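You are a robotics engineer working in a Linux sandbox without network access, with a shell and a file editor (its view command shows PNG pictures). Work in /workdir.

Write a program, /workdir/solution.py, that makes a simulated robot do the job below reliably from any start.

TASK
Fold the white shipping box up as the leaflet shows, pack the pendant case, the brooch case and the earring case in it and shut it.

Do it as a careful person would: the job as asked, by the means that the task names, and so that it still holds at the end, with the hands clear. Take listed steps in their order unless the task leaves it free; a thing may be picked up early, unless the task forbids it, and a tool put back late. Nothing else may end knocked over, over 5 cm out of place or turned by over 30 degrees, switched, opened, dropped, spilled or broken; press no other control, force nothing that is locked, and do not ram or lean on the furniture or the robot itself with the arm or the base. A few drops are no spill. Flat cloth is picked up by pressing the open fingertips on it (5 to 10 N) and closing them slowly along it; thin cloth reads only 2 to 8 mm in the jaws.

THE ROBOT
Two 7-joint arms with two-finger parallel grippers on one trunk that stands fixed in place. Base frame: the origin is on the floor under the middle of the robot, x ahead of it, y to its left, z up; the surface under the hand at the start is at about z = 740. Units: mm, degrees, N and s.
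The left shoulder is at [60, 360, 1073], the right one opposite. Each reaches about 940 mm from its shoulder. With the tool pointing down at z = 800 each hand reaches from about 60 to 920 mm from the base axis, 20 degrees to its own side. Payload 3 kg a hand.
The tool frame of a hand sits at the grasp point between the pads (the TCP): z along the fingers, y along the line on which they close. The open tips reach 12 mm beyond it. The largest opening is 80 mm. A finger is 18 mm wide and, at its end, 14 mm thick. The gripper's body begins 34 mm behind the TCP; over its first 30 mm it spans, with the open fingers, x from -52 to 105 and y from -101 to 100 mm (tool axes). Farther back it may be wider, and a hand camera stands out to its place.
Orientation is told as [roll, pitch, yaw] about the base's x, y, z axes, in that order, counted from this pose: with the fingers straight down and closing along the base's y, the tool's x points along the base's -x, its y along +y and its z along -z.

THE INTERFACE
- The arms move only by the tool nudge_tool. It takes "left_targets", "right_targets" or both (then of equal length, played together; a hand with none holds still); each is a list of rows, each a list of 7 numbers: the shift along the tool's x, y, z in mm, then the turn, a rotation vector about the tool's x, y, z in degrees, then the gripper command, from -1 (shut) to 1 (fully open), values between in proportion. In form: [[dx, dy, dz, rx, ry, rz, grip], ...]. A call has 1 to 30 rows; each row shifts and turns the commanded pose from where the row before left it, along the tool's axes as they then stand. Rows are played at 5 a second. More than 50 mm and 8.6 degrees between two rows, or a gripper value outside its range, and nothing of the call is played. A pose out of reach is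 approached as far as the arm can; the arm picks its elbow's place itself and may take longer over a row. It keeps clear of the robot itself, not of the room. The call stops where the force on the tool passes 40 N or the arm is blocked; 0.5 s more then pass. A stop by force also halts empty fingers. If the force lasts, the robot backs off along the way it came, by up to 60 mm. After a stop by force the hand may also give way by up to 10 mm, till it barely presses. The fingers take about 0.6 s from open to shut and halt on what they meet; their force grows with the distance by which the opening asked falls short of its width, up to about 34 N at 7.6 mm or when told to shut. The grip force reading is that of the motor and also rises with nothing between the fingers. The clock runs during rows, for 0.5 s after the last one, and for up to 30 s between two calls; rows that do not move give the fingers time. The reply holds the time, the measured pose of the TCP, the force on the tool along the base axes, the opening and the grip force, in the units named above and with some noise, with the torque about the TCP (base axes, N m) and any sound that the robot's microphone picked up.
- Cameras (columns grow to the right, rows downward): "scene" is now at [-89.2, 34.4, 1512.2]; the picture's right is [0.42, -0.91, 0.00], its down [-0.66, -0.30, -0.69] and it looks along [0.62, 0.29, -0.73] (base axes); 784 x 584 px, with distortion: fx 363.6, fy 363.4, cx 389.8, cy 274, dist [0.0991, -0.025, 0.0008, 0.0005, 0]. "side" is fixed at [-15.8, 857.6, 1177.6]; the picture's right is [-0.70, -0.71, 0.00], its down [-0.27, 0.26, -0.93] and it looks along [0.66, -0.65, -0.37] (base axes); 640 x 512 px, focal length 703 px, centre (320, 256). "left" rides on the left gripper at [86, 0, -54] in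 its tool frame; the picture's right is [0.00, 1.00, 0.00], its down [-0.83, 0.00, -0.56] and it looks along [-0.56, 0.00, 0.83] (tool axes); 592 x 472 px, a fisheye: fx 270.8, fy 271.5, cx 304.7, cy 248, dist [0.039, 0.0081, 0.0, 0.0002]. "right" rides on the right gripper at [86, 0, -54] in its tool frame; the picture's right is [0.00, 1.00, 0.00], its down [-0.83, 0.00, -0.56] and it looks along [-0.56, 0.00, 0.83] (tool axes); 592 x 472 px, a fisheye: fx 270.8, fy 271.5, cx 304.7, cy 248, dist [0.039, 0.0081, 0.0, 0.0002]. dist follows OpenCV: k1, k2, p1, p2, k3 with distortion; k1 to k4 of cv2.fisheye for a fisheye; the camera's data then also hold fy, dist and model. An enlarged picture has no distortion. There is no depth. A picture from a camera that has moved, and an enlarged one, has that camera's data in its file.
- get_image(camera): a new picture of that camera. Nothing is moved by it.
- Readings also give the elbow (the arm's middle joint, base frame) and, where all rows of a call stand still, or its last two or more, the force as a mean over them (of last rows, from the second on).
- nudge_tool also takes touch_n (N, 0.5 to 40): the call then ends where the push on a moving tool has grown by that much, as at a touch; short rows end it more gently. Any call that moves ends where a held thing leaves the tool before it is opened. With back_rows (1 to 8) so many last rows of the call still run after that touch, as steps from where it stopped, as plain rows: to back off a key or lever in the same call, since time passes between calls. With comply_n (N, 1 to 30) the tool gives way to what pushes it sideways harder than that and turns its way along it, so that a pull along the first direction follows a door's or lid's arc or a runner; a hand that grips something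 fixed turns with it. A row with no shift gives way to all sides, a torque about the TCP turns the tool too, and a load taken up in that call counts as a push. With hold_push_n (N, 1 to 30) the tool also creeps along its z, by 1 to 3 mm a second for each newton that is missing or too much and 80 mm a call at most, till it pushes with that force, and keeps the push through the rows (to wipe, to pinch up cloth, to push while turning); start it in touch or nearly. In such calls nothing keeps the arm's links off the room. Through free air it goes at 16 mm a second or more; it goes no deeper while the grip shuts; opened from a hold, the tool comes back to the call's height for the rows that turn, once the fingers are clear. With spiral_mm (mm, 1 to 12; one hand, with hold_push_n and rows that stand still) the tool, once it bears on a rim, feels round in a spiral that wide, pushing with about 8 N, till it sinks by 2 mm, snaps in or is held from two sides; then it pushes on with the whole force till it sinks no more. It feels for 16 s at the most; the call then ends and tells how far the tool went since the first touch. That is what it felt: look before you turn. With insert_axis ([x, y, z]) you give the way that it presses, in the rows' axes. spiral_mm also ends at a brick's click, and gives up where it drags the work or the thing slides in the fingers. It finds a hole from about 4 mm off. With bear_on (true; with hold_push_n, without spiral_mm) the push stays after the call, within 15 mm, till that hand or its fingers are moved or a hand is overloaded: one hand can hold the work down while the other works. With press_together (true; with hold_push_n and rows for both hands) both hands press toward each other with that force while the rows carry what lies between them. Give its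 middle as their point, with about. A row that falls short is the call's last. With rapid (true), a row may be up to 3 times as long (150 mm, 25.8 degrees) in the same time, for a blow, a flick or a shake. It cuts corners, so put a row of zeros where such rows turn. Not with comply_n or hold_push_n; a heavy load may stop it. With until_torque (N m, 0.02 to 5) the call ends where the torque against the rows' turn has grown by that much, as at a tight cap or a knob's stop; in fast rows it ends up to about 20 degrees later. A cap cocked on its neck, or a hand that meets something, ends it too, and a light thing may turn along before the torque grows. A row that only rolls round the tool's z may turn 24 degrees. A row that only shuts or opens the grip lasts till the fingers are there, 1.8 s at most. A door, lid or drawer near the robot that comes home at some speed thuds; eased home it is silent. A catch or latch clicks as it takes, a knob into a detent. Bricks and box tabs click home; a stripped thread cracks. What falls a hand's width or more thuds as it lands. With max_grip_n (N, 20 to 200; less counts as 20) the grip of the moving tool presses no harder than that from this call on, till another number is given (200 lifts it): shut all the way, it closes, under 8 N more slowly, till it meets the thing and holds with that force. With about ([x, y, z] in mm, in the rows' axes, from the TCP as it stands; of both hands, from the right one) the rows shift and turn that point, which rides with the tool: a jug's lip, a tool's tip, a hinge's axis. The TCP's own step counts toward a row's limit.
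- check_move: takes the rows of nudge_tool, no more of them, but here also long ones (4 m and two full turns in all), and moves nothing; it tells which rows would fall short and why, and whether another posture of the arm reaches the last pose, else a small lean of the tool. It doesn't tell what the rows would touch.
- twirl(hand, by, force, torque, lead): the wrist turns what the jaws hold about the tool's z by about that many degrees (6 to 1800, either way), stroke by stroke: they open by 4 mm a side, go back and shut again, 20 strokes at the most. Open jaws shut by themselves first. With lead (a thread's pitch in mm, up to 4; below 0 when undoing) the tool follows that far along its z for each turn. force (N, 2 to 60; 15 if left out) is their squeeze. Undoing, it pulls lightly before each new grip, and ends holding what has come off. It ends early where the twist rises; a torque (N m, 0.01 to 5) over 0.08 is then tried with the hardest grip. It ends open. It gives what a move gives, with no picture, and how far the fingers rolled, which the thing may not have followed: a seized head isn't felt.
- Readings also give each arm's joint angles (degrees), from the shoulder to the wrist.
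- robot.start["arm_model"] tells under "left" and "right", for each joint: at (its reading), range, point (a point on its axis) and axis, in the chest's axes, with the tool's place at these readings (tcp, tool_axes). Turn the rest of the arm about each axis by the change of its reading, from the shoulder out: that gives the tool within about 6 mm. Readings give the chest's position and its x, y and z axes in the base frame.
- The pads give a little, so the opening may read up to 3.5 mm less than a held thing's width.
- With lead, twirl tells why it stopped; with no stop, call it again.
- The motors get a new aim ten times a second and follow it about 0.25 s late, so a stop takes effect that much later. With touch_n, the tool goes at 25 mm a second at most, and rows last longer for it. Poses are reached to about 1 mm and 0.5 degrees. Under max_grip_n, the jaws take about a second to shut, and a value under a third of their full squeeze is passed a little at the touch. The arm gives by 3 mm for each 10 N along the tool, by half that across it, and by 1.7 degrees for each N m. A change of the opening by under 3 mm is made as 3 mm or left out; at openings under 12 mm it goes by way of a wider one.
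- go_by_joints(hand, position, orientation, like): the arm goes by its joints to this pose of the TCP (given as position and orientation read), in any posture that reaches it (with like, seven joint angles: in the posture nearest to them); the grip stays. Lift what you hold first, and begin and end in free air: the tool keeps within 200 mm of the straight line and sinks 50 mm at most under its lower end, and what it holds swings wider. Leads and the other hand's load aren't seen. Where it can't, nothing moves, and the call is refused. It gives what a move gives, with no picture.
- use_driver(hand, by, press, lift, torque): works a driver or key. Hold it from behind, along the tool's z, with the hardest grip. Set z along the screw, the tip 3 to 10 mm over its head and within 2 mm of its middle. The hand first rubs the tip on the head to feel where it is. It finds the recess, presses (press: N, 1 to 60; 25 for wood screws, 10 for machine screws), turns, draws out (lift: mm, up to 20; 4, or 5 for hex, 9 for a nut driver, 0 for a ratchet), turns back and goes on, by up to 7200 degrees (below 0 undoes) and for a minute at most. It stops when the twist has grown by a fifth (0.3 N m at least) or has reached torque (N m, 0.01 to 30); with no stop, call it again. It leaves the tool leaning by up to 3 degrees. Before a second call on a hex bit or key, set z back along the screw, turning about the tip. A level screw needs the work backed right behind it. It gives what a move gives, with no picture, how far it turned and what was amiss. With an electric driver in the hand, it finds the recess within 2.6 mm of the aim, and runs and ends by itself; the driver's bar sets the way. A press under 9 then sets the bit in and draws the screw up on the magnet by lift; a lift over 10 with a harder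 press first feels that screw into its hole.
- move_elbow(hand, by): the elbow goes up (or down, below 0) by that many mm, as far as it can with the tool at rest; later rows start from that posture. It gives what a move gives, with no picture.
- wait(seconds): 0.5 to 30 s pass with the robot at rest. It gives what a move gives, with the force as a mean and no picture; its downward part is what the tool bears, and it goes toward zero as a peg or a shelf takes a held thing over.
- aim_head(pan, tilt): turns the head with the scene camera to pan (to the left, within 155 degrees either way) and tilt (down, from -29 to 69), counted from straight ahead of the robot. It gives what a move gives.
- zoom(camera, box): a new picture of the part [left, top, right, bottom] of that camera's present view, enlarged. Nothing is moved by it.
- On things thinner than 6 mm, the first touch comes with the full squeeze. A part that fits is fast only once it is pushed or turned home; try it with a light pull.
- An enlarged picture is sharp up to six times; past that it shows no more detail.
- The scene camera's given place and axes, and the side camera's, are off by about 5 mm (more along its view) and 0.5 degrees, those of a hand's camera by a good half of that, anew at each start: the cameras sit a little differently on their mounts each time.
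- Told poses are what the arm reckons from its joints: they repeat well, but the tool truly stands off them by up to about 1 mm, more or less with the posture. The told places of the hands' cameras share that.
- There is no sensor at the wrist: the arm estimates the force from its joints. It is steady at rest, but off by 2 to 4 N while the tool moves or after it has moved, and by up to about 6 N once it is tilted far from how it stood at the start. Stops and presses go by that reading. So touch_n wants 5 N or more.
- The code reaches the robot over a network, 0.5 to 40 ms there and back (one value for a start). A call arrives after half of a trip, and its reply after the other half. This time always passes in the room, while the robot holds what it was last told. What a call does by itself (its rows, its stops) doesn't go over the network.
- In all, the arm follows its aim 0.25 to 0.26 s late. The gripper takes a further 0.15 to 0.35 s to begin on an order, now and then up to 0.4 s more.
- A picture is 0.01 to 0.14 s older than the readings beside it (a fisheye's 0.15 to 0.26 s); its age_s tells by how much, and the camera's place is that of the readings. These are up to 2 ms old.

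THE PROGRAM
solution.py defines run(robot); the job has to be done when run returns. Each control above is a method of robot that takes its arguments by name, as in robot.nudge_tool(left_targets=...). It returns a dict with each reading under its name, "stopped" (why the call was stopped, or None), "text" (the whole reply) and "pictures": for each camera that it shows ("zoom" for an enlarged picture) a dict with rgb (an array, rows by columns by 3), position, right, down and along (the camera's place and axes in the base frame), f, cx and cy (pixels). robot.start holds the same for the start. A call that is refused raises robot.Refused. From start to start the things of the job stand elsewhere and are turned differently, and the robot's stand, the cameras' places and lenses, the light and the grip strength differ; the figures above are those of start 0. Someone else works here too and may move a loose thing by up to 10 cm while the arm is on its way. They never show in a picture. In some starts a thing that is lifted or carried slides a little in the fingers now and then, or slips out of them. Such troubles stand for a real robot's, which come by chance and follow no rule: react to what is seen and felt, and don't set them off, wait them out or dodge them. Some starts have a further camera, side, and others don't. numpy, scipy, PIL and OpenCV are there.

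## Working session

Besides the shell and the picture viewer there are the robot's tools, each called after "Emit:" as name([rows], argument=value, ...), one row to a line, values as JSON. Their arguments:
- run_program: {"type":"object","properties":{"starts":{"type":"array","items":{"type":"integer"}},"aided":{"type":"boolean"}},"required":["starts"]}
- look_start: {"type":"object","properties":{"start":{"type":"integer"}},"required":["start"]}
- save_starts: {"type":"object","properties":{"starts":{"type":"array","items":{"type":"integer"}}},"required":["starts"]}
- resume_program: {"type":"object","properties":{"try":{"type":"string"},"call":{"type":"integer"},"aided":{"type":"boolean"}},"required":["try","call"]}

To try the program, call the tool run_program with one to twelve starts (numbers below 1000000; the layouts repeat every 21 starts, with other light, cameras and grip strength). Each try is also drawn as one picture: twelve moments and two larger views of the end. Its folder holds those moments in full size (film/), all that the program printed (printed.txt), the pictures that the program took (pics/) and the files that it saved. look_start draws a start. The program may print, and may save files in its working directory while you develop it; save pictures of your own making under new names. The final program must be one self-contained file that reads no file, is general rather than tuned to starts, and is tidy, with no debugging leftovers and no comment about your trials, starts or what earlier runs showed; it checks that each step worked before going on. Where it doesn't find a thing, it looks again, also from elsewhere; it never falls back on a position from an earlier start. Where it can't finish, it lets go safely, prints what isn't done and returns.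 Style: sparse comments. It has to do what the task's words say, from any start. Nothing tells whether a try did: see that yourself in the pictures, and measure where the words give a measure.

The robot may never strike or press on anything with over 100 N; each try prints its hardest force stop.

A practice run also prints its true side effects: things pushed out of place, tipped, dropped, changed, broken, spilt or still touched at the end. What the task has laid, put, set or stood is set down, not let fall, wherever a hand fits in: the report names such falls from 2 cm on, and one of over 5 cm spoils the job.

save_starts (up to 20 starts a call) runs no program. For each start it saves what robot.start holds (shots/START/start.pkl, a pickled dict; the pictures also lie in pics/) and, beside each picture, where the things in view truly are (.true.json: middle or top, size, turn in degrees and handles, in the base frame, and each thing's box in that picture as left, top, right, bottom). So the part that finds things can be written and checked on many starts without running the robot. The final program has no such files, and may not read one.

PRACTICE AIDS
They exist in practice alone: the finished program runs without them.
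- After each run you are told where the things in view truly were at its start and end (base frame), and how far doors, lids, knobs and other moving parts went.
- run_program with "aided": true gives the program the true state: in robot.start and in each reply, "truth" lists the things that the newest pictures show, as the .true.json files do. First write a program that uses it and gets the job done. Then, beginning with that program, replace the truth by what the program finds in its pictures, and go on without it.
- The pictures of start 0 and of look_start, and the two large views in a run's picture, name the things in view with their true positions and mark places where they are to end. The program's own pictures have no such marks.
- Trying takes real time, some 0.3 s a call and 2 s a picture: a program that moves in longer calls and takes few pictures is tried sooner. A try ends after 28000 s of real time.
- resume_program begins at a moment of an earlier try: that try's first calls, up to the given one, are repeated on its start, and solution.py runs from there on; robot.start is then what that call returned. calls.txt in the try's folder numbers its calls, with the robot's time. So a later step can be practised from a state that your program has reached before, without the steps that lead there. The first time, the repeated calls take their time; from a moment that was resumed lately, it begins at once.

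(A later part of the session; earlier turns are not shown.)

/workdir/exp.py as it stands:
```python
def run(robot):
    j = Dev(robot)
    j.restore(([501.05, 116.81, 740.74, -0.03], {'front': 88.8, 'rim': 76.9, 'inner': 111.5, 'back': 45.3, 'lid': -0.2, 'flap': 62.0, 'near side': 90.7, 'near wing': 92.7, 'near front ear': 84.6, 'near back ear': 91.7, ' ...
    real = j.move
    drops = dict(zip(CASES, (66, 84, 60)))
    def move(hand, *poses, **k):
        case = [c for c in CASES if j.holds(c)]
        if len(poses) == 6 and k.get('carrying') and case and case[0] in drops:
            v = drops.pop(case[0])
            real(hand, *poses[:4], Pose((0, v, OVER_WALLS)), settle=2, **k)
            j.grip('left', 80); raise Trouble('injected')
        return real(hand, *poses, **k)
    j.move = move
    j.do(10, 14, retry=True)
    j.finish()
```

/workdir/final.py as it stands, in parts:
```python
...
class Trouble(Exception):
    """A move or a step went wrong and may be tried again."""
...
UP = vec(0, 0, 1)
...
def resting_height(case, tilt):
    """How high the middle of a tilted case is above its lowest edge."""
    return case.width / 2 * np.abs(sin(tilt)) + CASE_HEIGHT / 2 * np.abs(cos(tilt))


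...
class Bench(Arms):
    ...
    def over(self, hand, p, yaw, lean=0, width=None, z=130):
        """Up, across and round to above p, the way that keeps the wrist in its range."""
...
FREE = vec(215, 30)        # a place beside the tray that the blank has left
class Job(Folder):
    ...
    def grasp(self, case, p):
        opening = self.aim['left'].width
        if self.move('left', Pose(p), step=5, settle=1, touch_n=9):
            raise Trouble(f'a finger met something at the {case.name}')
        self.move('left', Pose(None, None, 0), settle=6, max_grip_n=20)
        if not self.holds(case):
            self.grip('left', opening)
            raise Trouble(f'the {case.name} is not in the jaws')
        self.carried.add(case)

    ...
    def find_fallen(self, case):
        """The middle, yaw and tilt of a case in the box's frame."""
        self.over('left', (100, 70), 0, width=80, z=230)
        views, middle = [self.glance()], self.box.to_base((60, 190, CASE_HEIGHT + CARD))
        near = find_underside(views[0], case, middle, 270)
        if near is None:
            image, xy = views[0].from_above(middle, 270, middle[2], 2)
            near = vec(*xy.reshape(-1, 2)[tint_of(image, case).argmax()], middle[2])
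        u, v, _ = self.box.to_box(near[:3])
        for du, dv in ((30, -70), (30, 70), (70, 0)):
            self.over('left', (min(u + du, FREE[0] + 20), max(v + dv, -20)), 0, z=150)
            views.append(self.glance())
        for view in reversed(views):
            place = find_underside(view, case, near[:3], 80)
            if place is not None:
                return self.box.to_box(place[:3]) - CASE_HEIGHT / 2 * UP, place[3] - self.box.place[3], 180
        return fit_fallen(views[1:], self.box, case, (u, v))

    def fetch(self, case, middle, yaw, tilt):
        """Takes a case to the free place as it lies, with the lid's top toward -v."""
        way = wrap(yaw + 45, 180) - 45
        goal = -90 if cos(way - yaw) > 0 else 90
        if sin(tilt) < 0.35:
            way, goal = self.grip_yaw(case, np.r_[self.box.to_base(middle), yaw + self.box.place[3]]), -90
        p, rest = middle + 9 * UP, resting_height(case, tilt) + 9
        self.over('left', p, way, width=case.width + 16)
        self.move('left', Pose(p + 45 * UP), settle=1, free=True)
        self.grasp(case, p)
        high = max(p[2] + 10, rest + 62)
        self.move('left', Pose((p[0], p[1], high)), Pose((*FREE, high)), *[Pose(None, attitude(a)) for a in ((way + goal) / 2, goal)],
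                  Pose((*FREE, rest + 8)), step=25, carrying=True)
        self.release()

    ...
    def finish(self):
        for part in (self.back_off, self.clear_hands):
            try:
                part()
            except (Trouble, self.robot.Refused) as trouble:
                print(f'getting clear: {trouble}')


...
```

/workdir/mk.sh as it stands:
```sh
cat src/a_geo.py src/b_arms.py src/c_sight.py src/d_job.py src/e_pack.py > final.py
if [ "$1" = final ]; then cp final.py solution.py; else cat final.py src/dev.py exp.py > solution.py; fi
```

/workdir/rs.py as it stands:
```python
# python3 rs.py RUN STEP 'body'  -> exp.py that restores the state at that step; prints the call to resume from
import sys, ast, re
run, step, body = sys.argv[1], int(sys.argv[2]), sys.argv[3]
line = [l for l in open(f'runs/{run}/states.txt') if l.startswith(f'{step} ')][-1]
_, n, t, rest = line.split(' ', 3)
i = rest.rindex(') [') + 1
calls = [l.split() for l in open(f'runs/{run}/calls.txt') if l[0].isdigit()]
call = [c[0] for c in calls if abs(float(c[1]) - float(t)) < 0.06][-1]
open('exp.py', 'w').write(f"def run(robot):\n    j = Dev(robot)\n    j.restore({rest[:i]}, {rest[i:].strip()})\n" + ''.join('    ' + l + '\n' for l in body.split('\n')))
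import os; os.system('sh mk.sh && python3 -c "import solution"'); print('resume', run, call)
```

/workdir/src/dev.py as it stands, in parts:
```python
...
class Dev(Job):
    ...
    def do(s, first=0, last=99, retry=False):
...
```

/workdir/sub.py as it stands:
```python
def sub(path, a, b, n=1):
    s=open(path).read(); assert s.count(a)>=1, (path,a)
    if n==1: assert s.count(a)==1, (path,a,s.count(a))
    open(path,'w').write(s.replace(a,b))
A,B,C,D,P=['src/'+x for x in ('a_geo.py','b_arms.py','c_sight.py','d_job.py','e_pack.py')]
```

Emit:
resume_program(try="080_start45", call=454, aided=true)

```text
start 45: the program ran to its end; ended at 1428 s after 474 calls; force stops 0; side effects: none; picture: runs/094_start45/film.png
truly, at the start (base frame, mm): white shipping box middle [670.0, 120.0, 741.0], turned -180.0 degrees; pendant case middle [506.0, 445.0, 756.0], turned -104.0 degrees; white shipping box inside top [670.0, 118.0, 743.0], turned -180.0 degrees; brooch case middle [590.0, 432.0, 756.0], turned -99.0 degrees; earring case middle [672.0, 420.0, 756.0], turned -94.0 degrees; white shipping box right back ear middle [550.0, 24.0, 741.0], turned to 0.0 degrees (shut 90.0, open 0.0); white shipping box right lid wing middle [560.0, -70.0, 741.0], turned to 0.0 degrees (shut 90.0, open 0.0); white shipping box back wall middle [670.0, 24.0, 741.0], turned to -0.0 degrees (shut 90.0, open 0.0); white shipping box lid middle [670.0, -67.0, 741.0], turned to 0.0 degrees (shut 90.0, open 0.0); white shipping box right side middle [549.0, 120.0, 741.0], turned to 0.0 degrees (shut 90.0, open 0.0); white shipping box lid flap middle [670.0, -153.0, 741.0], turned to 0.0 degrees (shut 90.0, open 0.0); white shipping box right front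 ear middle [549.0, 217.0, 741.0], turned to -0.0 degrees (shut 90.0, open 0.0); white shipping box left lid wing middle [780.0, -70.0, 741.0], turned to 0.0 degrees (shut 90.0, open 0.0); order board middle [590.0, 432.0, 743.0], turned -99.0 degrees; white shipping box left back ear middle [790.0, 24.0, 741.0], turned to 0.0 degrees (shut 90.0, open 0.0); white shipping box front wall middle [670.0, 215.0, 741.0], turned to -0.0 degrees (shut 90.0, open 0.0)
truly, at the end (base frame, mm): white shipping box middle [501.0, 118.0, 741.0], turned 180.0 degrees; pendant case middle [446.0, 116.0, 753.0], turned -91.0 degrees; white shipping box inside top [501.0, 117.0, 743.0], turned 180.0 degrees; brooch case middle [557.0, 115.0, 753.0], turned 90.0 degrees; earring case middle [503.0, 116.0, 753.0], turned -91.0 degrees; white shipping box wall top middle [502.0, 187.0, 790.0], turned to 81.7 degrees (shut 90.0, open 0.0); white shipping box front wall middle [502.0, 190.0, 766.0], turned to 89.5 degrees (shut 90.0, open 0.0); white shipping box inner wall middle [501.0, 183.0, 767.0], turned to 97.4 degrees (shut 90.0, open 0.0); white shipping box lid flap middle [501.0, 179.0, 768.0], turned to 86.2 degrees (shut 90.0, open 0.0); white shipping box right front ear middle [434.0, 187.0, 766.0], turned to 89.6 degrees (shut 90.0, open 0.0); white shipping box lid middle [501.0, 111.0, 788.0], turned to 93.5 degrees (shut 90.0, open 0.0); white shipping box back wall middle [501.0, 46.0, 766.0], turned to 87.4 degrees (shut 90.0, open 0.0); white shipping box right back ear middle [431.0, 50.0, 766.0], turned to 89.6 degrees (shut 90.0, open 0.0); white shipping box left back ear middle [571.0, 50.0, 766.0], turned to 89.5 degrees (shut 90.0, open 0.0); white shipping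 box right lid wing middle [410.0, 114.0, 770.0], turned to 92.9 degrees (shut 90.0, open 0.0); white shipping box right side middle [404.0, 119.0, 766.0], turned to 89.4 degrees (shut 90.0, open 0.0)
truly, parts that move: white shipping box right back ear turns from 90 (shut) to 0 (open) degrees: 0 at the start, 0 to 91.3 on the way, 89.6 at the end; white shipping box right lid wing turns from 90 (shut) to 0 (open) degrees: 0 at the start, 0 to 93.1 on the way, 92.9 at the end; white shipping box back wall turns from 90 (shut) to 0 (open) degrees: -0 at the start, -0 to 90.6 on the way, 87.4 at the end; white shipping box lid turns from 90 (shut) to 0 (open) degrees: 0 at the start, 0 to 93.5 on the way, 93.5 at the end; white shipping box right side turns from 90 (shut) to 0 (open) degrees: 0 at the start, 0 to 89.4 on the way, 89.4 at the end; white shipping box lid flap turns from 90 (shut) to 0 (open) degrees: 0 at the start, 0 to 102.8 on the way, 86.2 at the end; white shipping box right front ear turns from 90 (shut) to 0 (open) degrees: -0 at the start, -0 to 89.6 on the way, 89.6 at the end; white shipping box left lid wing turns from 90 (shut) to 0 (open) degrees: 0 at the start, 0 to 93.5 on the way, 93.3 at the end
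packing the pendant case: injected
  truly [-4.6 47.5 29.3] -92.0 90
  832 fallen pe [-4.6 55.4 33.2] 267 105
packing the pendant case: a finger met something at the pendant case
  truly [-4.7 47.8 29.3] -93.0 90
  864 fallen pe [-4.7 53.8 31.8] 268 101
  truly [215.5  24.   26.3] -91.0 90
  901 fallen pe [214.7  28.5  28.6] 271 99
  truly [215.5  25.    9.3] -90.0 0
  940 fallen pe [214.   24.9  12.8] 182 6
packing the pendant case: the pendant case is not where it was
  truly [158.6 -50.6   9.3] -90.0 0
  969 fallen pe [157.8 -49.1  13.2] 180 6
packing the brooch case: injected
  truly [-1.3 90.4 24.3] -90.0 84
  1052 fallen br [-0.7 90.5 26.6] 89 83
packing the brooch case: stopped in row 5 (left hand): the held thing left the tool; the commanded pose is now the measured one
  truly [ 1.6 92.3 24.3] -88.0 90
  1087 fallen br [ 1.8 92.4 25.4] 92 88
  truly [214.9  30.5  24.3] 89.0 90
  1129 fallen br [214.3  35.4  26.8] 271 100
  truly [216.   25.5   9.3] 91.0 0
  1169 fallen br [214.9  24.3  12.1] 272 5
packing the earring case: injected
  truly [ 1.2 51.5 24.3] -90.0 84
  1248 fallen ea [ 1.6 53.8 25.7] 270 87
  truly [215.4  28.6  21.3] -90.0 84
  1285 fallen ea [215.4  29.9  22.8] 270 85
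  truly [215.4  25.6   9.3] -90.0 0
  1324 fallen ea [214.4  26.2  13.6] 180 9
```

```bash
cd /workdir; python3 - <<'E'
from sub import *
sub(P, """        p, rest = middle + 9 * UP, resting_height(case, tilt) + 9
""", """        p, rest = middle + 9 * UP, resting_height(case, tilt) + 9
        if abs(p[0]) < 110 and middle[2] < 45:
            p[1] = min(p[1], 51.5) if p[1] < 69 else max(p[1], 86.5)    # keeps the fingers off the front wall
""")
E
python3 rs.py 080_start45 10 "$(sed 's/DROPS/(70, 40, 73)/' drop2.txt)"
```

```text
resume 080_start45 454
```

Emit:
resume_program(try="080_start45", call=454, aided=true)

```text
start 45: the program ran to its end; ended at 1770 s after 616 calls; force stops 0; side effects: none; picture: runs/095_start45/film.png
truly, at the start (base frame, mm): white shipping box middle [670.0, 120.0, 741.0], turned -180.0 degrees; pendant case middle [506.0, 445.0, 756.0], turned -104.0 degrees; white shipping box inside top [670.0, 118.0, 743.0], turned -180.0 degrees; brooch case middle [590.0, 432.0, 756.0], turned -99.0 degrees; earring case middle [672.0, 420.0, 756.0], turned -94.0 degrees; white shipping box right back ear middle [550.0, 24.0, 741.0], turned to 0.0 degrees (shut 90.0, open 0.0); white shipping box right lid wing middle [560.0, -70.0, 741.0], turned to 0.0 degrees (shut 90.0, open 0.0); white shipping box back wall middle [670.0, 24.0, 741.0], turned to -0.0 degrees (shut 90.0, open 0.0); white shipping box lid middle [670.0, -67.0, 741.0], turned to 0.0 degrees (shut 90.0, open 0.0); white shipping box right side middle [549.0, 120.0, 741.0], turned to 0.0 degrees (shut 90.0, open 0.0); white shipping box lid flap middle [670.0, -153.0, 741.0], turned to 0.0 degrees (shut 90.0, open 0.0); white shipping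 box right front ear middle [549.0, 217.0, 741.0], turned to -0.0 degrees (shut 90.0, open 0.0); white shipping box left lid wing middle [780.0, -70.0, 741.0], turned to 0.0 degrees (shut 90.0, open 0.0); order board middle [590.0, 432.0, 743.0], turned -99.0 degrees; white shipping box left back ear middle [790.0, 24.0, 741.0], turned to 0.0 degrees (shut 90.0, open 0.0); white shipping box front wall middle [670.0, 215.0, 741.0], turned to -0.0 degrees (shut 90.0, open 0.0)
truly, at the end (base frame, mm): white shipping box middle [500.0, 118.0, 741.0], turned -180.0 degrees; pendant case middle [731.0, 174.0, 750.0], turned 86.0 degrees; white shipping box inside top [500.0, 116.0, 743.0], turned -180.0 degrees; brooch case middle [590.0, 432.0, 756.0], turned -99.0 degrees; earring case middle [672.0, 420.0, 756.0], turned -94.0 degrees; white shipping box lid flap middle [501.0, -78.0, 886.0], turned to 62.7 degrees (shut 90.0, open 0.0); white shipping box lid middle [501.0, -37.0, 821.0], turned to 0.3 degrees (shut 90.0, open 0.0); white shipping box right lid wing middle [410.0, -27.0, 836.0], turned to 93.1 degrees (shut 90.0, open 0.0); white shipping box left lid wing middle [592.0, -26.0, 836.0], turned to 93.5 degrees (shut 90.0, open 0.0); white shipping box wall top middle [500.0, 186.0, 790.0], turned to 79.9 degrees (shut 90.0, open 0.0); white shipping box front wall middle [500.0, 189.0, 766.0], turned to 89.5 degrees (shut 90.0, open 0.0); white shipping box inner wall middle [500.0, 182.0, 767.0], turned to 99.1 degrees (shut 90.0, open 0.0); white shipping box right front ear middle [432.0, 186.0, 766.0], turned to 89.6 degrees (shut 90.0, open 0.0); white shipping box left front ear middle [568.0, 186.0, 766.0], turned to 89.6 degrees (shut 90.0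, open 0.0); white shipping box back wall middle [501.0, 29.0, 758.0], turned to 43.8 degrees (shut 90.0, open 0.0); white shipping box right back ear middle [431.0, 50.0, 766.0], turned to 91.3 degrees (shut 90.0, open 0.0)
truly, parts that move: white shipping box right back ear turns from 90 (shut) to 0 (open) degrees: 0 at the start, 0 to 91.3 on the way, 91.3 at the end; white shipping box right lid wing turns from 90 (shut) to 0 (open) degrees: 0 at the start, 0 to 93.1 on the way, 93.1 at the end; white shipping box back wall turns from 90 (shut) to 0 (open) degrees: -0 at the start, -0 to 44.1 on the way, 43.8 at the end; white shipping box lid turns from 90 (shut) to 0 (open) degrees: 0 at the start, 0 to 0.4 on the way, 0.3 at the end; white shipping box right side turns from 90 (shut) to 0 (open) degrees: 0 at the start, 0 to 88.8 on the way, 88.8 at the end; white shipping box lid flap turns from 90 (shut) to 0 (open) degrees: 0 at the start, 0 to 62.7 on the way, 62.7 at the end; white shipping box right front ear turns from 90 (shut) to 0 (open) degrees: -0 at the start, -0 to 89.6 on the way, 89.6 at the end; white shipping box left lid wing turns from 90 (shut) to 0 (open) degrees: 0 at the start, 0 to 93.5 on the way, 93.5 at the end
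packing the pendant case: injected
  truly [ 0.6 95.4 26.3] -90.0 90
  831 fallen pe [ 0.9 94.7 27.6] 89 89
  truly [215.5  33.   26.3] 90.0 84
  875 fallen pe [215.   17.6  30.3] 89 110
  truly [215.5  14.   26.3] -88.0 84
  916 fallen pe [215.3  12.6  27.9] 91 86
  truly [215.5  29.   26.3] 91.0 84
  958 fallen pe [214.1  14.1  31. ] 89 109
  truly [215.5  15.   26.3] -88.0 84
  1002 fallen pe [215.3  14.   27.7] 91 85
packing the pendant case: the pendant case does not come face up
  truly [214.8  29.9  26.3] 90.0 84
  1053 fallen pe [214.1  15.4  30. ] 88 109
  truly [215.8  15.9  26.3] -90.0 84
  1095 fallen pe [215.   14.7  27.7] 89 85
  truly [215.8  29.9  26.3] 90.0 84
  1137 fallen pe [214.9  15.5  29.4] 88 109
  truly [215.8  14.9  26.3] -88.0 84
  1179 fallen pe [216.   14.4  27.8] 91 85
  truly [214.8  29.9  26.3] 90.0 84
  1221 fallen pe [214.   14.3  30.5] 88 109
packing the pendant case: the pendant case does not come face up
  truly [215.9  15.7  26.3] -89.0 84
  1269 fallen pe [215.1  14.2  28. ] 90 85
  truly [215.9  28.7  26.3] 90.0 84
  1311 fallen pe [214.4  14.3  30. ] 88 109
  truly [215.9  15.7  26.3] -88.0 84
  1353 fallen pe [215.1  14.4  27.8] 91 86
  truly [215.9  28.7  26.3] 90.0 84
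  1394 fallen pe [214.8  14.   29.7] 88 109
  truly [215.9  15.7  26.3] -89.0 84
  1437 fallen pe [215.7  14.   28.1] 90 86
packing the pendant case: the pendant case does not come face up
  truly [214.8  28.5  26.3] 90.0 84
  1486 fallen pe [214.8  14.1  29.2] 88 109
  truly [215.8  15.5  26.3] -88.0 84
  1528 fallen pe [215.5  14.1  27.7] 91 86
  truly [215.8  28.5  26.3] 90.0 84
  1570 fallen pe [214.6  13.8  30.6] 89 109
  truly [215.8  15.5  26.3] -89.0 84
  1610 fallen pe [215.   14.6  27.8] 90 85
  truly [215.8  29.5  26.3] 91.0 84
  1652 fallen pe [214.8  14.8  30.1] 89 109
packing the pendant case: the pendant case does not come face up
  truly [215.6  14.6  26.3] -89.0 84
  1699 fallen pe [215.4  14.   27.8] 91 86
  truly [215.5  28.6  26.3] 90.0 84
  1741 fallen pe [214.8  13.6  30.2] 88 109
packing the pendant case: stopped in row 7 (left hand): the held thing left the tool; the commanded pose is now the measured one
TROUBLE 1762.5 gave up
```

```bash
cd /workdir; python3 - <<'E'
from sub import *
sub(P, """        for du, dv in ((30, -70), (30, 70), (70, 0)):
            self.over('left', (min(u + du, FREE[0] + 20), max(v + dv, -20)), 0, z=150)
""", """        for yaw in (75, -180, -90, 0):
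            self.over('left', (min(u, FREE[0] + 20), max(v, -20)), yaw)
""")
E
python3 rs.py 080_start45 10 "$(sed 's/DROPS/(70, 40, 73)/' drop2.txt)"
```

```text
resume 080_start45 454
```

Emit:
resume_program(try="080_start45", call=454, aided=true)

```text
start 45: the program ran to its end; ended at 1471 s after 467 calls; force stops 0; side effects: none; picture: runs/096_start45/film.png
truly, at the start (base frame, mm): white shipping box middle [670.0, 120.0, 741.0], turned -180.0 degrees; pendant case middle [506.0, 445.0, 756.0], turned -104.0 degrees; white shipping box inside top [670.0, 118.0, 743.0], turned -180.0 degrees; brooch case middle [590.0, 432.0, 756.0], turned -99.0 degrees; earring case middle [672.0, 420.0, 756.0], turned -94.0 degrees; white shipping box right back ear middle [550.0, 24.0, 741.0], turned to 0.0 degrees (shut 90.0, open 0.0); white shipping box right lid wing middle [560.0, -70.0, 741.0], turned to 0.0 degrees (shut 90.0, open 0.0); white shipping box back wall middle [670.0, 24.0, 741.0], turned to -0.0 degrees (shut 90.0, open 0.0); white shipping box lid middle [670.0, -67.0, 741.0], turned to 0.0 degrees (shut 90.0, open 0.0); white shipping box right side middle [549.0, 120.0, 741.0], turned to 0.0 degrees (shut 90.0, open 0.0); white shipping box lid flap middle [670.0, -153.0, 741.0], turned to 0.0 degrees (shut 90.0, open 0.0); white shipping box right front ear middle [549.0, 217.0, 741.0], turned to -0.0 degrees (shut 90.0, open 0.0); white shipping box left lid wing middle [780.0, -70.0, 741.0], turned to 0.0 degrees (shut 90.0, open 0.0); order board middle [590.0, 432.0, 743.0], turned -99.0 degrees; white shipping box left back ear middle [790.0, 24.0, 741.0], turned to 0.0 degrees (shut 90.0, open 0.0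); white shipping box front wall middle [670.0, 215.0, 741.0], turned to -0.0 degrees (shut 90.0, open 0.0)
truly, at the end (base frame, mm): white shipping box middle [500.0, 116.0, 741.0], turned 180.0 degrees; pendant case middle [447.0, 114.0, 753.0], turned -1.0 degrees; white shipping box inside top [500.0, 115.0, 743.0], turned 180.0 degrees; brooch case middle [556.0, 112.0, 753.0], turned -90.0 degrees; earring case middle [502.0, 113.0, 753.0], turned -1.0 degrees; white shipping box wall top middle [501.0, 185.0, 790.0], turned to 80.1 degrees (shut 90.0, open 0.0); white shipping box front wall middle [501.0, 188.0, 766.0], turned to 89.5 degrees (shut 90.0, open 0.0); white shipping box inner wall middle [501.0, 181.0, 767.0], turned to 98.9 degrees (shut 90.0, open 0.0); white shipping box lid flap middle [501.0, 177.0, 767.0], turned to 85.8 degrees (shut 90.0, open 0.0); white shipping box right front ear middle [433.0, 185.0, 766.0], turned to 89.6 degrees (shut 90.0, open 0.0); white shipping box lid middle [500.0, 109.0, 788.0], turned to 93.9 degrees (shut 90.0, open 0.0); white shipping box back wall middle [500.0, 44.0, 766.0], turned to 87.5 degrees (shut 90.0, open 0.0); white shipping box right back ear middle [430.0, 48.0, 766.0], turned to 89.7 degrees (shut 90.0, open 0.0); white shipping box left back ear middle [570.0, 48.0, 766.0], turned to 89.5 degrees (shut 90.0, open 0.0); white shipping box right lid wing middle [409.0, 112.0, 770.0], turned to 92.6 degrees (shut 90.0, open 0.0); white shipping box right side middle [404.0, 117.0, 766.0], turned to 89.5 degrees (shut 90.0, open 0.0)
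truly, parts that move: white shipping box right back ear turns from 90 (shut) to 0 (open) degrees: 0 at the start, 0 to 91.3 on the way, 89.7 at the end; white shipping box right lid wing turns from 90 (shut) to 0 (open) degrees: 0 at the start, 0 to 93.1 on the way, 92.6 at the end; white shipping box back wall turns from 90 (shut) to 0 (open) degrees: -0 at the start, -0 to 90.6 on the way, 87.5 at the end; white shipping box lid turns from 90 (shut) to 0 (open) degrees: 0 at the start, 0 to 93.9 on the way, 93.9 at the end; white shipping box right side turns from 90 (shut) to 0 (open) degrees: 0 at the start, 0 to 89.5 on the way, 89.5 at the end; white shipping box lid flap turns from 90 (shut) to 0 (open) degrees: 0 at the start, 0 to 103.8 on the way, 85.8 at the end; white shipping box right front ear turns from 90 (shut) to 0 (open) degrees: -0 at the start, -0 to 89.6 on the way, 89.6 at the end; white shipping box left lid wing turns from 90 (shut) to 0 (open) degrees: 0 at the start, 0 to 93.5 on the way, 93.1 at the end
packing the pendant case: injected
  truly [ -0.1 133.5   9.3] 90.0 180
  845 fallen pe [ -2.  134.   11.5] 90 180
  truly [215.   28.7   9.3] 1.0 180
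  893 fallen pe [214.1  28.6  11.5] 90 180
  truly [214.9  67.7   9.3] 0.0 0
  941 fallen pe [215.5  66.4  11. ] 270 2
packing the pendant case: the pendant case is not where it was
  truly [158.3  -7.1   9.3] 1.0 0
  981 fallen pe [158.7  -8.3  10.8] 271 2
packing the brooch case: injected
  truly [ 0.2 38.6 24.3] -90.0 34
  1076 fallen br [ 0.4 37.6 23.2] 270 38
  truly [215.2  35.4   9.3] -91.0 0
  1126 fallen br [215.9  35.9  10.4] 90 0
packing the earring case: injected
  truly [  2.5 129.7   9.3] 103.0 180
  1217 fallen ea [ -3.  129.6  11.5] 12 180
  truly [215.5  24.6   9.3] 0.0 180
  1265 fallen ea [213.4  24.4  11.5] 90 180
  truly [215.5  29.6  21.3] 0.0 84
  1311 fallen ea [215.3  31.4  22.8] 269 86
  truly [215.5  25.6   9.3] -1.0 0
  1363 fallen ea [215.7  25.4  10.3] 88 0
```

```bash
cd /workdir; cp -r src old/src_096; python3 rs.py 081_start46 10 "$(sed 's/DROPS/(64, 78, 45)/' drop2.txt)"
```

```text
resume 081_start46 469
```

Emit:
resume_program(try="081_start46", call=469, aided=true)

```text
start 46: the program ran to its end; ended at 1615 s after 547 calls; force stops 0; side effects: none; picture: runs/097_start46/film.png
truly, at the start (base frame, mm): white shipping box middle [620.0, 120.0, 741.0], turned -180.0 degrees; pendant case middle [630.0, 396.0, 756.0], turned 47.0 degrees; white shipping box inside top [620.0, 118.0, 743.0], turned -180.0 degrees; brooch case middle [563.0, 448.0, 756.0], turned 53.0 degrees; earring case middle [497.0, 498.0, 756.0], turned 58.0 degrees; order board middle [563.0, 448.0, 743.0], turned 53.0 degrees; white shipping box right front ear middle [499.0, 217.0, 741.0], turned to -0.0 degrees (shut 90.0, open 0.0); white shipping box right back ear middle [500.0, 24.0, 741.0], turned to 0.0 degrees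 (shut 90.0, open 0.0); white shipping box right side middle [499.0, 120.0, 741.0], turned to 0.0 degrees (shut 90.0, open 0.0); white shipping box inner wall middle [620.0, 270.0, 741.0], turned to 0.0 degrees (shut 90.0, open 0.0); white shipping box right lid wing middle [510.0, -70.0, 741.0], turned to 0.0 degrees (shut 90.0, open 0.0); white shipping box wall top middle [620.0, 243.0, 741.0], turned to -0.0 degrees (shut 90.0, open 0.0); white shipping box front wall middle [620.0, 215.0, 741.0], turned to -0.0 degrees (shut 90.0, open 0.0); white shipping box back wall middle [620.0, 24.0, 741.0], turned to -0.0 degrees (shut 90.0, open 0.0); white shipping box lid middle [620.0, -67.0, 741.0], turned to 0.0 degrees (shut 90.0, open 0.0); white shipping box lid flap middle [620.0, -153.0, 741.0], turned to 0.0 degrees (shut 90.0, open 0.0)
truly, at the end (base frame, mm): white shipping box middle [503.0, 118.0, 741.0], turned 180.0 degrees; pendant case middle [448.0, 115.0, 753.0], turned 90.0 degrees; white shipping box inside top [503.0, 116.0, 743.0], turned 180.0 degrees; brooch case middle [559.0, 115.0, 753.0], turned 90.0 degrees; earring case middle [506.0, 115.0, 753.0], turned 179.0 degrees; white shipping box wall top middle [503.0, 187.0, 790.0], turned to 80.3 degrees (shut 90.0, open 0.0); white shipping box front wall middle [503.0, 190.0, 766.0], turned to 89.5 degrees (shut 90.0, open 0.0); white shipping box inner wall middle [503.0, 183.0, 767.0], turned to 98.7 degrees (shut 90.0, open 0.0); white shipping box lid flap middle [503.0, 178.0, 768.0], turned to 86.3 degrees (shut 90.0, open 0.0); white shipping box right front ear middle [435.0, 187.0, 766.0], turned to 89.6 degrees (shut 90.0, open 0.0); white shipping box left front ear middle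 [570.0, 186.0, 766.0], turned to 89.6 degrees (shut 90.0, open 0.0); white shipping box lid middle [503.0, 111.0, 788.0], turned to 93.4 degrees (shut 90.0, open 0.0); white shipping box back wall middle [503.0, 45.0, 766.0], turned to 87.4 degrees (shut 90.0, open 0.0); white shipping box right back ear middle [433.0, 50.0, 766.0], turned to 89.6 degrees (shut 90.0, open 0.0); white shipping box left back ear middle [572.0, 50.0, 766.0], turned to 89.6 degrees (shut 90.0, open 0.0); white shipping box right lid wing middle [413.0, 114.0, 770.0], turned to 96.7 degrees (shut 90.0, open 0.0)
truly, parts that move: white shipping box right front ear turns from 90 (shut) to 0 (open) degrees: -0 at the start, -20.3 to 140.4 on the way, 89.6 at the end; white shipping box right back ear turns from 90 (shut) to 0 (open) degrees: 0 at the start, -20.7 to 156.9 on the way, 89.6 at the end; white shipping box right side turns from 90 (shut) to 0 (open) degrees: 0 at the start, 0 to 145.1 on the way, 89.4 at the end; white shipping box inner wall turns from 90 (shut) to 0 (open) degrees: 0 at the start, 0 to 109.2 on the way, 98.7 at the end; white shipping box right lid wing turns from 90 (shut) to 0 (open) degrees: 0 at the start, 0 to 162.4 on the way, 96.7 at the end; white shipping box wall top turns from 90 (shut) to 0 (open) degrees: -0 at the start, -0.2 to 97.5 on the way, 80.3 at the end; white shipping box front wall turns from 90 (shut) to 0 (open) degrees: -0 at the start, -0 to 91 on the way, 89.5 at the end; white shipping box back wall turns from 90 (shut) to 0 (open) degrees: -0 at the start, -1.1 to 90.6 on the way, 87.4 at the end
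packing the pendant case: injected
  truly [-0.5 15.6 12.4] -90.0 180
  864 fallen pe [ 0.1 15.5 11.5] 90 180
  truly [215.5  29.6   9.4] -90.0 180
  909 fallen pe [213.6  29.1  11.5] 90 180
packing the pendant case: a finger met something at the pendant case
  truly [215.8  29.5   9.4] -90.0 180
  950 fallen pe [213.9  28.9  11.5] 90 180
packing the pendant case: a finger met something at the pendant case
  truly [215.8  29.5   9.4] -90.0 180
  991 fallen pe [213.9  28.9  11.5] 90 180
  truly [215.8  67.5   9.4] 90.0 0
  1040 fallen pe [216.3  67.9  10.7] 0 1
packing the brooch case: injected
  1133 fallen br [ -1.5 123.   11.5] 90 180
  1181 fallen br [213.6  29.1  11.5] 90 180
  truly [214.7  64.8   9.4] 90.0 0
  1230 fallen br [214.2  66.3  10.7] -1 0
packing the earring case: injected
  truly [-0.6  1.7 12.4] -91.0 180
  1327 fallen ea [ 0.5  2.  11.5] 90 180
  1376 fallen ea [214.   31.5  11.5] 90 180
  truly [215.4  28.6  21.4] 180.0 90
  1424 fallen ea [215.4  29.1  22.6] 270 89
  truly [215.4  28.6   9.4] -180.0 0
  1476 fallen ea [215.6  28.3  10.3] 90 1
```

```bash
cd /workdir/runs/097_start46; grep -A1 -B1 'tip_over:9' log.txt | grep -v over: | cut -c1-200; grep -E 'tip_over|grasp' log.txt | cut -c1-70,105-200 | head -40
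```

```text
75 916.4 grasp:11 L[213.5 9.8 29.9]F[-2 2 -1]w76.9g0 r[-52.4 -316.2 240 ]F[1 -1 1]w79.7g0 stopped in row 8 (left hand): the force on the tool changed by as much as w 
--
102 957.5 grasp:11 L[214 15.3 24.6]F[-2 2 1]w76.9g0 r[-52.8 -316.3 239.9]F[1 -3 0]w79.7g0 stopped in row 10 (left hand): the force on the tool changed by as much as 
--
129 999.0 grasp:11 L[214.4 22 19.1]F[-4 -1 3]w76.9g0 r[-52.5 -316.1 239.8]F[2 -1 0]w79.7g0 
--
258 1189.4 grasp:10 L[213.5 22.9 18.1]F[0 -2 -0]w71.3g0 r[-51.3 -315.5 240.3]F[1 -2 0]w79.7g0 
--
389 1383.9 grasp:10 L[214.1 25.5 18.2]F[-0 0 2]w66.0g0 r[-53.3 -316.4 239.5]F[-0 1 0]w79.7g0 
--
418 1435.6 grasp:11 L[215.3 23 29.3]F[0 0 1]w67.6g0 r[-53.3 -316.4 239.6]F[0 1 1]w79.7g0 
15 822.0 grasp:6 L[128.9 279.3 23.6]F[1 3 3]w67.0g0 r[-52.5 -316.2 239
16 824.7 grasp:7 L[128.9 279.3 23.7]F[1 3 3]w52.7g18 r[-52.5 -316.2 23
48 871.2 grasp:10 L[0.1 16.2 20.4]F[2 1 2]w70.7g0 r[-52.5 -316.3 240 ]
49 874.0 grasp:7 L[0.1 16.2 20.4]F[2 1 2]w52.1g17 r[-52.5 -316.2 240 ]
74 914.2 tip_over:9 L[213.6 -9 50.2]F[-3 1 1]w76.9g0 r[-52.5 -316.3 24
75 916.4 grasp:11 L[213.5 9.8 29.9]F[-2 2 -1]w76.9g0 r[-52.4 -316.2 24 8 (left hand): the force on the tool changed by as much as w 
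101 955.1 tip_over:9 L[213.8 -9.3 50 ]F[-1 2 0]w76.9g0 r[-52.9 -316.4 
102 957.5 grasp:11 L[214 15.3 24.6]F[-2 2 1]w76.9g0 r[-52.8 -316.3 239 10 (left hand): the force on the tool changed by as much as 
128 996.3 tip_over:9 L[213.4 -9.7 50.2]F[-2 1 2]w76.9g0 r[-52.5 -316.3
129 999.0 grasp:11 L[214.4 22 19.1]F[-4 -1 3]w76.9g0 r[-52.5 -316.1 23
130 1002.2 grasp:7 L[213.7 22.6 18.4]F[-2 1 -1]w52.4g17 r[-52.4 -316.1
131 1006.3 tip_over:18 L[215.3 30.3 43.9]F[1 1 2]w52.4g18 r[-52.3 -315
166 1054.8 grasp:6 L[216 67.8 18 ]F[2 1 2]w67.9g0 r[-52.4 -316.2 239.8
167 1057.5 grasp:7 L[216.1 67.8 18 ]F[2 1 2]w52.7g17 r[-52.4 -316.1 23
197 1091.2 grasp:6 L[60.1 330.6 25.1]F[1 0 3]w63.5g0 r[-52.2 -317.7 23
198 1093.9 grasp:7 L[60 330.2 23.9]F[1 -0 3]w48.7g17 r[-52.2 -317.7 23
230 1139.8 grasp:10 L[-1 123.3 20.4]F[-1 1 3]w65.7g0 r[-51.4 -315.5 24
231 1142.8 grasp:7 L[-1 123.3 20.4]F[-1 1 3]w48.0g17 r[-51.3 -315.5 24
257 1186.8 tip_over:9 L[214.2 -8.6 49.4]F[-1 -0 1]w71.3g0 r[-51.4 -315
258 1189.4 grasp:10 L[213.5 22.9 18.1]F[0 -2 -0]w71.3g0 r[-51.3 -315.5
259 1192.3 grasp:7 L[213.3 22.8 18.2]F[0 -2 -0]w48.4g19 r[-51.3 -315.5
260 1196.4 tip_over:18 L[214.5 29.9 41.7]F[2 -0 4]w48.4g19 r[-51.3 -31
295 1245.7 grasp:6 L[214.7 65.2 18.7]F[3 -1 4]w63.5g0 r[-51.9 -315.5 2
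296 1248.2 grasp:7 L[214.7 65.2 18.8]F[3 -1 4]w48.7g18 r[-51.8 -315.6 
325 1283.0 grasp:6 L[-5.4 380.3 24.8]F[1 2 3]w59.8g0 r[-52.4 -317.6 24
326 1286.0 grasp:7 L[-5.4 380.4 24.8]F[1 2 2]w42.8g17 r[-52.4 -317.6 2
358 1331.8 grasp:10 L[0.6 2.1 20.1]F[2 1 4]w58.9g0 r[-53.3 -316.4 239.
359 1334.8 grasp:7 L[0.6 2.1 20.1]F[2 1 4]w42.5g18 r[-53.3 -316.4 239.
388 1381.4 tip_over:9 L[214.5 -6.5 49.9]F[-1 1 -1]w66.0g0 r[-53.3 -316
389 1383.9 grasp:10 L[214.1 25.5 18.2]F[-0 0 2]w66.0g0 r[-53.3 -316.4 
390 1386.8 grasp:7 L[214 25.4 18.1]F[-0 0 2]w42.5g17 r[-53.3 -316.4 23
391 1390.8 tip_over:17 L[215.1 30.2 39.2]F[3 -1 4]w42.5g18 r[-53.3 -31
417 1432.9 tip_over:9 L[215.1 -9.3 60.8]F[1 2 1]w67.6g0 r[-53.4 -316.6
418 1435.6 grasp:11 L[215.3 23 29.3]F[0 0 1]w67.6g0 r[-53.3 -316.4 239
419 1438.7 grasp:7 L[215.3 22.7 29.5]F[-0 0 0]w43.1g18 r[-53.3 -316.4 
420 1442.9 tip_over:18 L[215 30.3 32.4]F[2 0 4]w43.1g18 r[-53.3 -316.5
455 1490.9 grasp:6 L[215.7 28.5 18.9]F[2 -1 3]w57.7g0 r[-53.3 -316.4 2
456 1493.4 grasp:7 L[215.7 28.5 18.8]F[2 -1 3]w42.8g17 r[-53.3 -316.4 
491 1529.2 grasp:6 L[55.6 -3 22.1]F[0 1 3]w63.9g0 r[-52.6 -317.4 240.3
492 1531.9 grasp:7 L[55.6 -3.1 22.2]F[0 1 3]w48.7g17 r[-52.6 -317.4 24
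```

```bash
cd /workdir; python3 - <<'E'
from sub import *
sub(P, "step=5, settle=1, touch_n=9):\n            raise Trouble(f'a finger met something at", "step=5, settle=1, touch_n=13):\n            raise Trouble(f'a finger met something at")
E
sed -n 200,400p src/d_job.py; for r in 089_start56 089_start61 091_start65 091_start68 091_start73; do echo $r; cat runs/$r/printed.txt | cut -c1-250; done
```

```text
    def angle_under(self, p):
        """The flap's angle when it is pushed past upright by a hand at p."""
        return np.degrees(np.arctan2(p[2] - TIP - CARD, (p - self.hinge) @ self.out - FINGER))

    def pushing(self, angle):
        """Up to upright the finger's back bears on the flap's edge, from there on its tip on the flap's face."""
        r = self.length - 7.5
        if angle > 90:
            return self.finger(r * cos(angle) + CARD * sin(angle), CARD + r * sin(angle) - CARD * cos(angle))
        rub = np.interp(angle, (40, 70), (2.5, 0))
        return self.finger(self.length * cos(angle) + CARD * sin(angle) - rub, np.clip(self.length * sin(angle) - 9, 2, r + CARD))


class Folder(Bench):
    """The steps of the leaflet. A crease keeps about 0.6 of the angle at which it has been held."""

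    def start_flap(self, hand, edge, top=48, dwell=2):
        """Breaks a crease: the fingertip feels for the cut edge, presses on it and takes it up by friction."""
        length = edge.length
        self.over(hand, edge.finger(length + 8, 0).p, edge.yaw, width=0)
        self.move(hand, edge.finger(length + 6, 7), settle=1, free=True)
        self.move(hand, edge.finger(length + 6, 0.2), step=1.5)
        for r in np.arange(length, length - 9, -2):
            self.move(hand, edge.finger(r, 0.2), step=1, settle=1)
            give = self.give(hand) @ edge.out
            if give > 1.6:
                break
        else:
            raise Trouble(f'the edge of the {edge.name} was not felt')
        slip = r + give - length
        self.move(hand, *[edge.finger(slip + (length - 3.6) * cos(t), 0.2 + (length - 2) * sin(t))
                          for t in np.arange(0, top + 1, 3)], step=5, settle=2)
        self.wait(dwell)
        self.move(hand, edge.finger(length + 6, length * sin(top)), edge.finger(length + 6, 7), step=8, free=True)

    def bend(self, hand, edge, now, top, dwell=8, firm=False):
        """Pushes a started flap from the angle now on to top; firm makes up for the give of the arm."""
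        length, now = edge.length, min(now, 88)
        start = edge.finger(length + 6, max(7, length * sin(now) - 9))
        if np.linalg.norm(self.at(hand) - start.p) > 8:
            self.over(hand, start.p, edge.yaw, width=0)
            self.move(hand, start, settle=1, free=True)
        self.move(hand, *[edge.pushing(t) for t in (*np.arange(now - 3, top, 5), top)], step=5, settle=1)
        for aim in range(int(top) + 4, 174, 4) if firm else ():
            if edge.angle_under(self.at(hand) + self.give(hand)) > top or self.give(hand)[2] * STIFFNESS > 20:
                break
            self.move(hand, edge.pushing(aim), step=1.5, settle=2)
        self.wait(dwell)
        self.move(hand, *[edge.pushing(t) for t in np.arange(top, 90, -12)], edge.finger(length + 6, length - 5), step=10)
        self.rise(hand, 110)

    def raise_sides(self):
        for k, side in ((-1, 'near side'), (1, 'far side')):
            if self.box.angles[side] > 30:
                continue
            self.over('right', (k * 60, -150), 90, width=0)
            self.hold('left', -k * 12, 25, -42)
            edge = Edge(side, -25, 47.5, 90)
            self.observe()
            self.start_flap('right', edge)
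            self.bend('right', edge, 22, 88, 5)
            self.rise('left', 60)
            self.expect({side: 48})
            if self.observe(side)[0] < 30:
                raise Trouble(f'the {side} did not come up')

    def crease_sides(self):
        self.over('right', (100, -100), 90, width=0)
        self.hold('left', 0, 150, -35)
        self.observe()
        for side in ('far side', 'near side'):
            for top in (144, 152):
                if self.box.angles[side] < 81:
                    self.bend('right', Edge(side, 0, 47.5, 90), self.box.angles[side], top, firm=True)
                    self.expect(dict(zip(family(side), (87, -15, -15))))
                    self.observe(*family(side))
            if self.box.angles[side] < 76:
                raise Trouble(f'the {side} does not stay up')

    def fold_ear(self, hand, k, m, top):
        """Turns in the ear of side k (-1 near, 1 far) at end m (-1 back, 1 front) with a finger's narrow side.

        The finger rises on the way, which lifts the ear's tip over the slot in the base.
        """
        yaw = 0 if k < 0 else -180 * m

        def pushing(t, gap=0):
            along, across = vec(-k * sin(t), m * cos(t), 0), vec(k * cos(t), m * sin(t), 0)
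            axis = vec(k * 97.5, m * 68, TIP + np.interp(t, (40, 80, 105, 140), (10, 15, 15, 11)))
            return Pose(axis + 47 * along + (10.5 + gap) * across, attitude(yaw + k * m * max(t, 0)), 0)

        name = f"{'near' if k < 0 else 'far'} {'back' if m < 0 else 'front'} ear"
        start = min(self.box.angles[name] - 12, 45)
        self.over(hand, pushing(start, 12).p, yaw + k * m * max(start, 0), width=0)
        self.move(hand, pushing(start, 12), settle=1, free=True)
        self.move(hand, pushing(start, 4), *[pushing(t) for t in np.linspace(start, top, 28)], step=9, angle=8.4, settle=1)
        self.wait(8)
        self.move(hand, *[pushing(t) for t in np.linspace(top, 65, 10)[1:]], step=12, angle=8.4)
        self.rise(hand)
        self.expect({name: 0.58 * top})
        self.observe(name)

    def fold_ears(self, hand, m, tops, least):
        end = 'back' if m < 0 else 'front'
        for k, side in ((-1, 'near'), (1, 'far')):
            name = f'{side} {end} ear'
            self.observe(name)
            for top in tops:
                if self.box.angles[name] < least:
                    self.fold_ear(hand, k, m, top)
            if self.box.angles[name] < least - 10:
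                raise Trouble(f'the {name} does not stay in')

    def fold_back_ears(self):
        """These go in past square, or their tips would pin the back wall down."""
        if 'left' not in self.pressing:
            self.over('right', (0, -150), 90, width=0)
            self.hold('left', 0, 150, -35)
        self.fold_ears('right', -1, (158, 168), 86)

    def fold_front_ears(self):
        self.over('right', (0, -160), 90, z=150)
        self.over('left', (-60, 190), 0, z=150)
        self.hold('right', 0, -160, 20)
        self.fold_ears('left', 1, (141, 152), 72)

    def raise_front(self):
        """Lifts the wall's free end, gets a slanted finger under it and stands the wall up."""
        if self.box.angles['front'] > 35:
            return
        self.over('left', (0, 200), 0, width=0)
        self.hold('right', 0, -48, 0, 50, 28)
        self.observe()
        if self.box.angles['rim'] + self.box.angles['inner'] < 15:
            self.start_flap('left', Edge('rim', 0, 52.7, 0), 62, 5)
            self.rise('left', 90)
            self.expect({'rim': 23, 'inner': 4})
            if self.observe('rim')[0] + self.box.angles['inner'] < 15:
                raise Trouble('the front wall was not started')
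        R = attitude(90, -45)

        def under(v, z):
            return by_point((0, v, z), R, (9, 0, TIP), 0)

        def lifting(t):
            r = np.interp(t, (25, 65), (86, 61))
            return under(72 + r * cos(t), CARD + r * sin(t))

        self.over('left', under(178, 0).p, 90, -45, 0, z=100)
        self.move('left', under(178, 14), settle=1, free=True)
        self.move('left', under(161, 14), *[lifting(t) for t in np.arange(12, 101, 4)], step=6, settle=1)
        self.wait(8)
        self.move('left', *[lifting(t) for t in (90, 75, 60)], under(135, 55), under(160, 80), step=12)
        self.over('left', (0, 170), 0, z=150)
        self.expect({'front': 52, 'rim': 26})
        if self.observe('front')[0] < 35:
            raise Trouble('the front wall did not come up')

    def square_sides(self):
        """Sides that lean out hold the ears too high for the wall's top to pass over them."""
        self.over('left', (-100, 150), -90, width=0, z=150)
        self.hold('right', 0, -160, 20)
        self.observe()
        for side in ('near side', 'far side'):
            self.bend('left', Edge(side, -15, 47.5, -90), 82, 96, 3)
            self.expect({side: 89})

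    def roll_front(self):
        """Rolls the wall over the ears with one finger's back, then swings its inner half down between the jaws."""
        def corner(p, width, tilt=0, outer=False):
            return by_point(p, attitude(0, -tilt), (0, -width / 2 - FINGER * outer, TIP), width)

        def way(t):
            return vec(0, cos(t), sin(t))

        def on_inner(wall, bend, r, share):
            return (vec(0, 72, CARD) + 48 * way(wall) + 6 * way(wall + bend * share) + r * way(wall + bend)
                    + CARD * way(wall + bend - 90))

        def on_wall(p, width=80):
            return by_point(p, attitude(0, -30), (0, width / 2, TIP), width)

        def tucking(bend):
            p = vec(0, 65 - 38 * sin(bend) + CARD * cos(bend), 48 + 38 * cos(bend) + CARD * sin(bend))
            tilt = np.interp(bend, (105, 155), (15, -8))
            return corner(p, (75 - p[1]) / cos(tilt), tilt)

        self.over('left', (0, 170), 0, width=60, z=150)
        self.hold('right', 0, -98, 20)
        self.observe()
        bent = self.box.angles['rim'] + self.box.angles['inner']
        if self.box.angles['front'] < 80 and bent < 70:
            least = min(bent + 12, 82)
            path = [corner(on_inner(a, max(b, least), 33, 0.9), 60, outer=True)
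                    for a, b in ((52, 45), (65, 45), (78, 46), (88, 50), (90, 60))]
            path += [corner(on_inner(90, max(b, least), 38, 1), width, tilt, True)
                     for b, width, tilt in ((66, 56, 4), (74, 50, 8), (82, 47, 12))]
            self.move('left', *[corner((0, 128, z), 60, outer=True) for z in (95, 78)], settle=1, free=True)
        else:
            path = [on_wall(vec(0, 72, CARD) + 36 * way(t) + CARD * way(t - 90)) for t in (45, 60, 75, 90)]
            path = [on_wall((0, 118, 23)), *path, on_wall((0, 74, 37.5), 47)]
089_start56
raising the back wall: stopped in row 5 (right hand): the force on the tool passed its limit at 40 N (the readings are from after the stop); the commanded pose is now the measured one
The box is folded, packed and shut.
089_start61
raising the sides: stopped in row 10 (left hand): the force on the tool passed its limit at 40 N (the readings are from after the stop); the commanded pose is now the measured one
The box is folded, packed and shut.
091_start65
raising the sides: stopped in row 9 (left hand): the force on the tool passed its limit at 40 N (the readings are from after the stop); the commanded pose is now the measured one
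The box is folded, packed and shut.
091_start68
raising the sides: stopped in row 3 (left hand): the force on the tool passed its limit at 40 N (the readings are from after the stop); the commanded pose is now the measured one
packing the earring case: the earring case has moved
The box is folded, packed and shut.
091_start73
raising the sides: stopped in row 9 (left hand): the force on the tool passed its limit at 40 N (the readings are from after the stop); the commanded pose is now the measured one
packing the earring case: the earring case does not lie in its place
packing the earring case: the earring case does not lie in its place
The box is folded, packed and shut.
```

```bash
cd /workdir; head -3 runs/091_start65/calls.txt | cut -c1-300; for r in 089_start61 091_start65 091_start68 091_start73; do echo $r; grep -n -B5 -A1 'limit' runs/$r/calls.txt | cut -c1-200; done; ls runs/091_start65; ls runs/091_start65/film
```

```text
1 1.9 s nudge_tool
2 3.6 s nudge_tool
3 4.3 s nudge_tool
089_start61
091_start65
091_start68
091_start73
calls.txt
film
film.png
pics
printed.txt
solution.py
00_0s.png
01_29s.png
02_64s.png
03_100s.png
04_146s.png
05_219s.png
06_354s.png
07_491s.png
08_639s.png
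09_760s.png
10_889s.png
11_1015s.png
```

```bash
cd /workdir; cat > exp.py <<'E'
def run(robot):
    j = Dev(robot); j.do(0, 1, retry=True); j.finish()
E
sh mk.sh; python3 -c "import solution"
```

```text
(no output)
```

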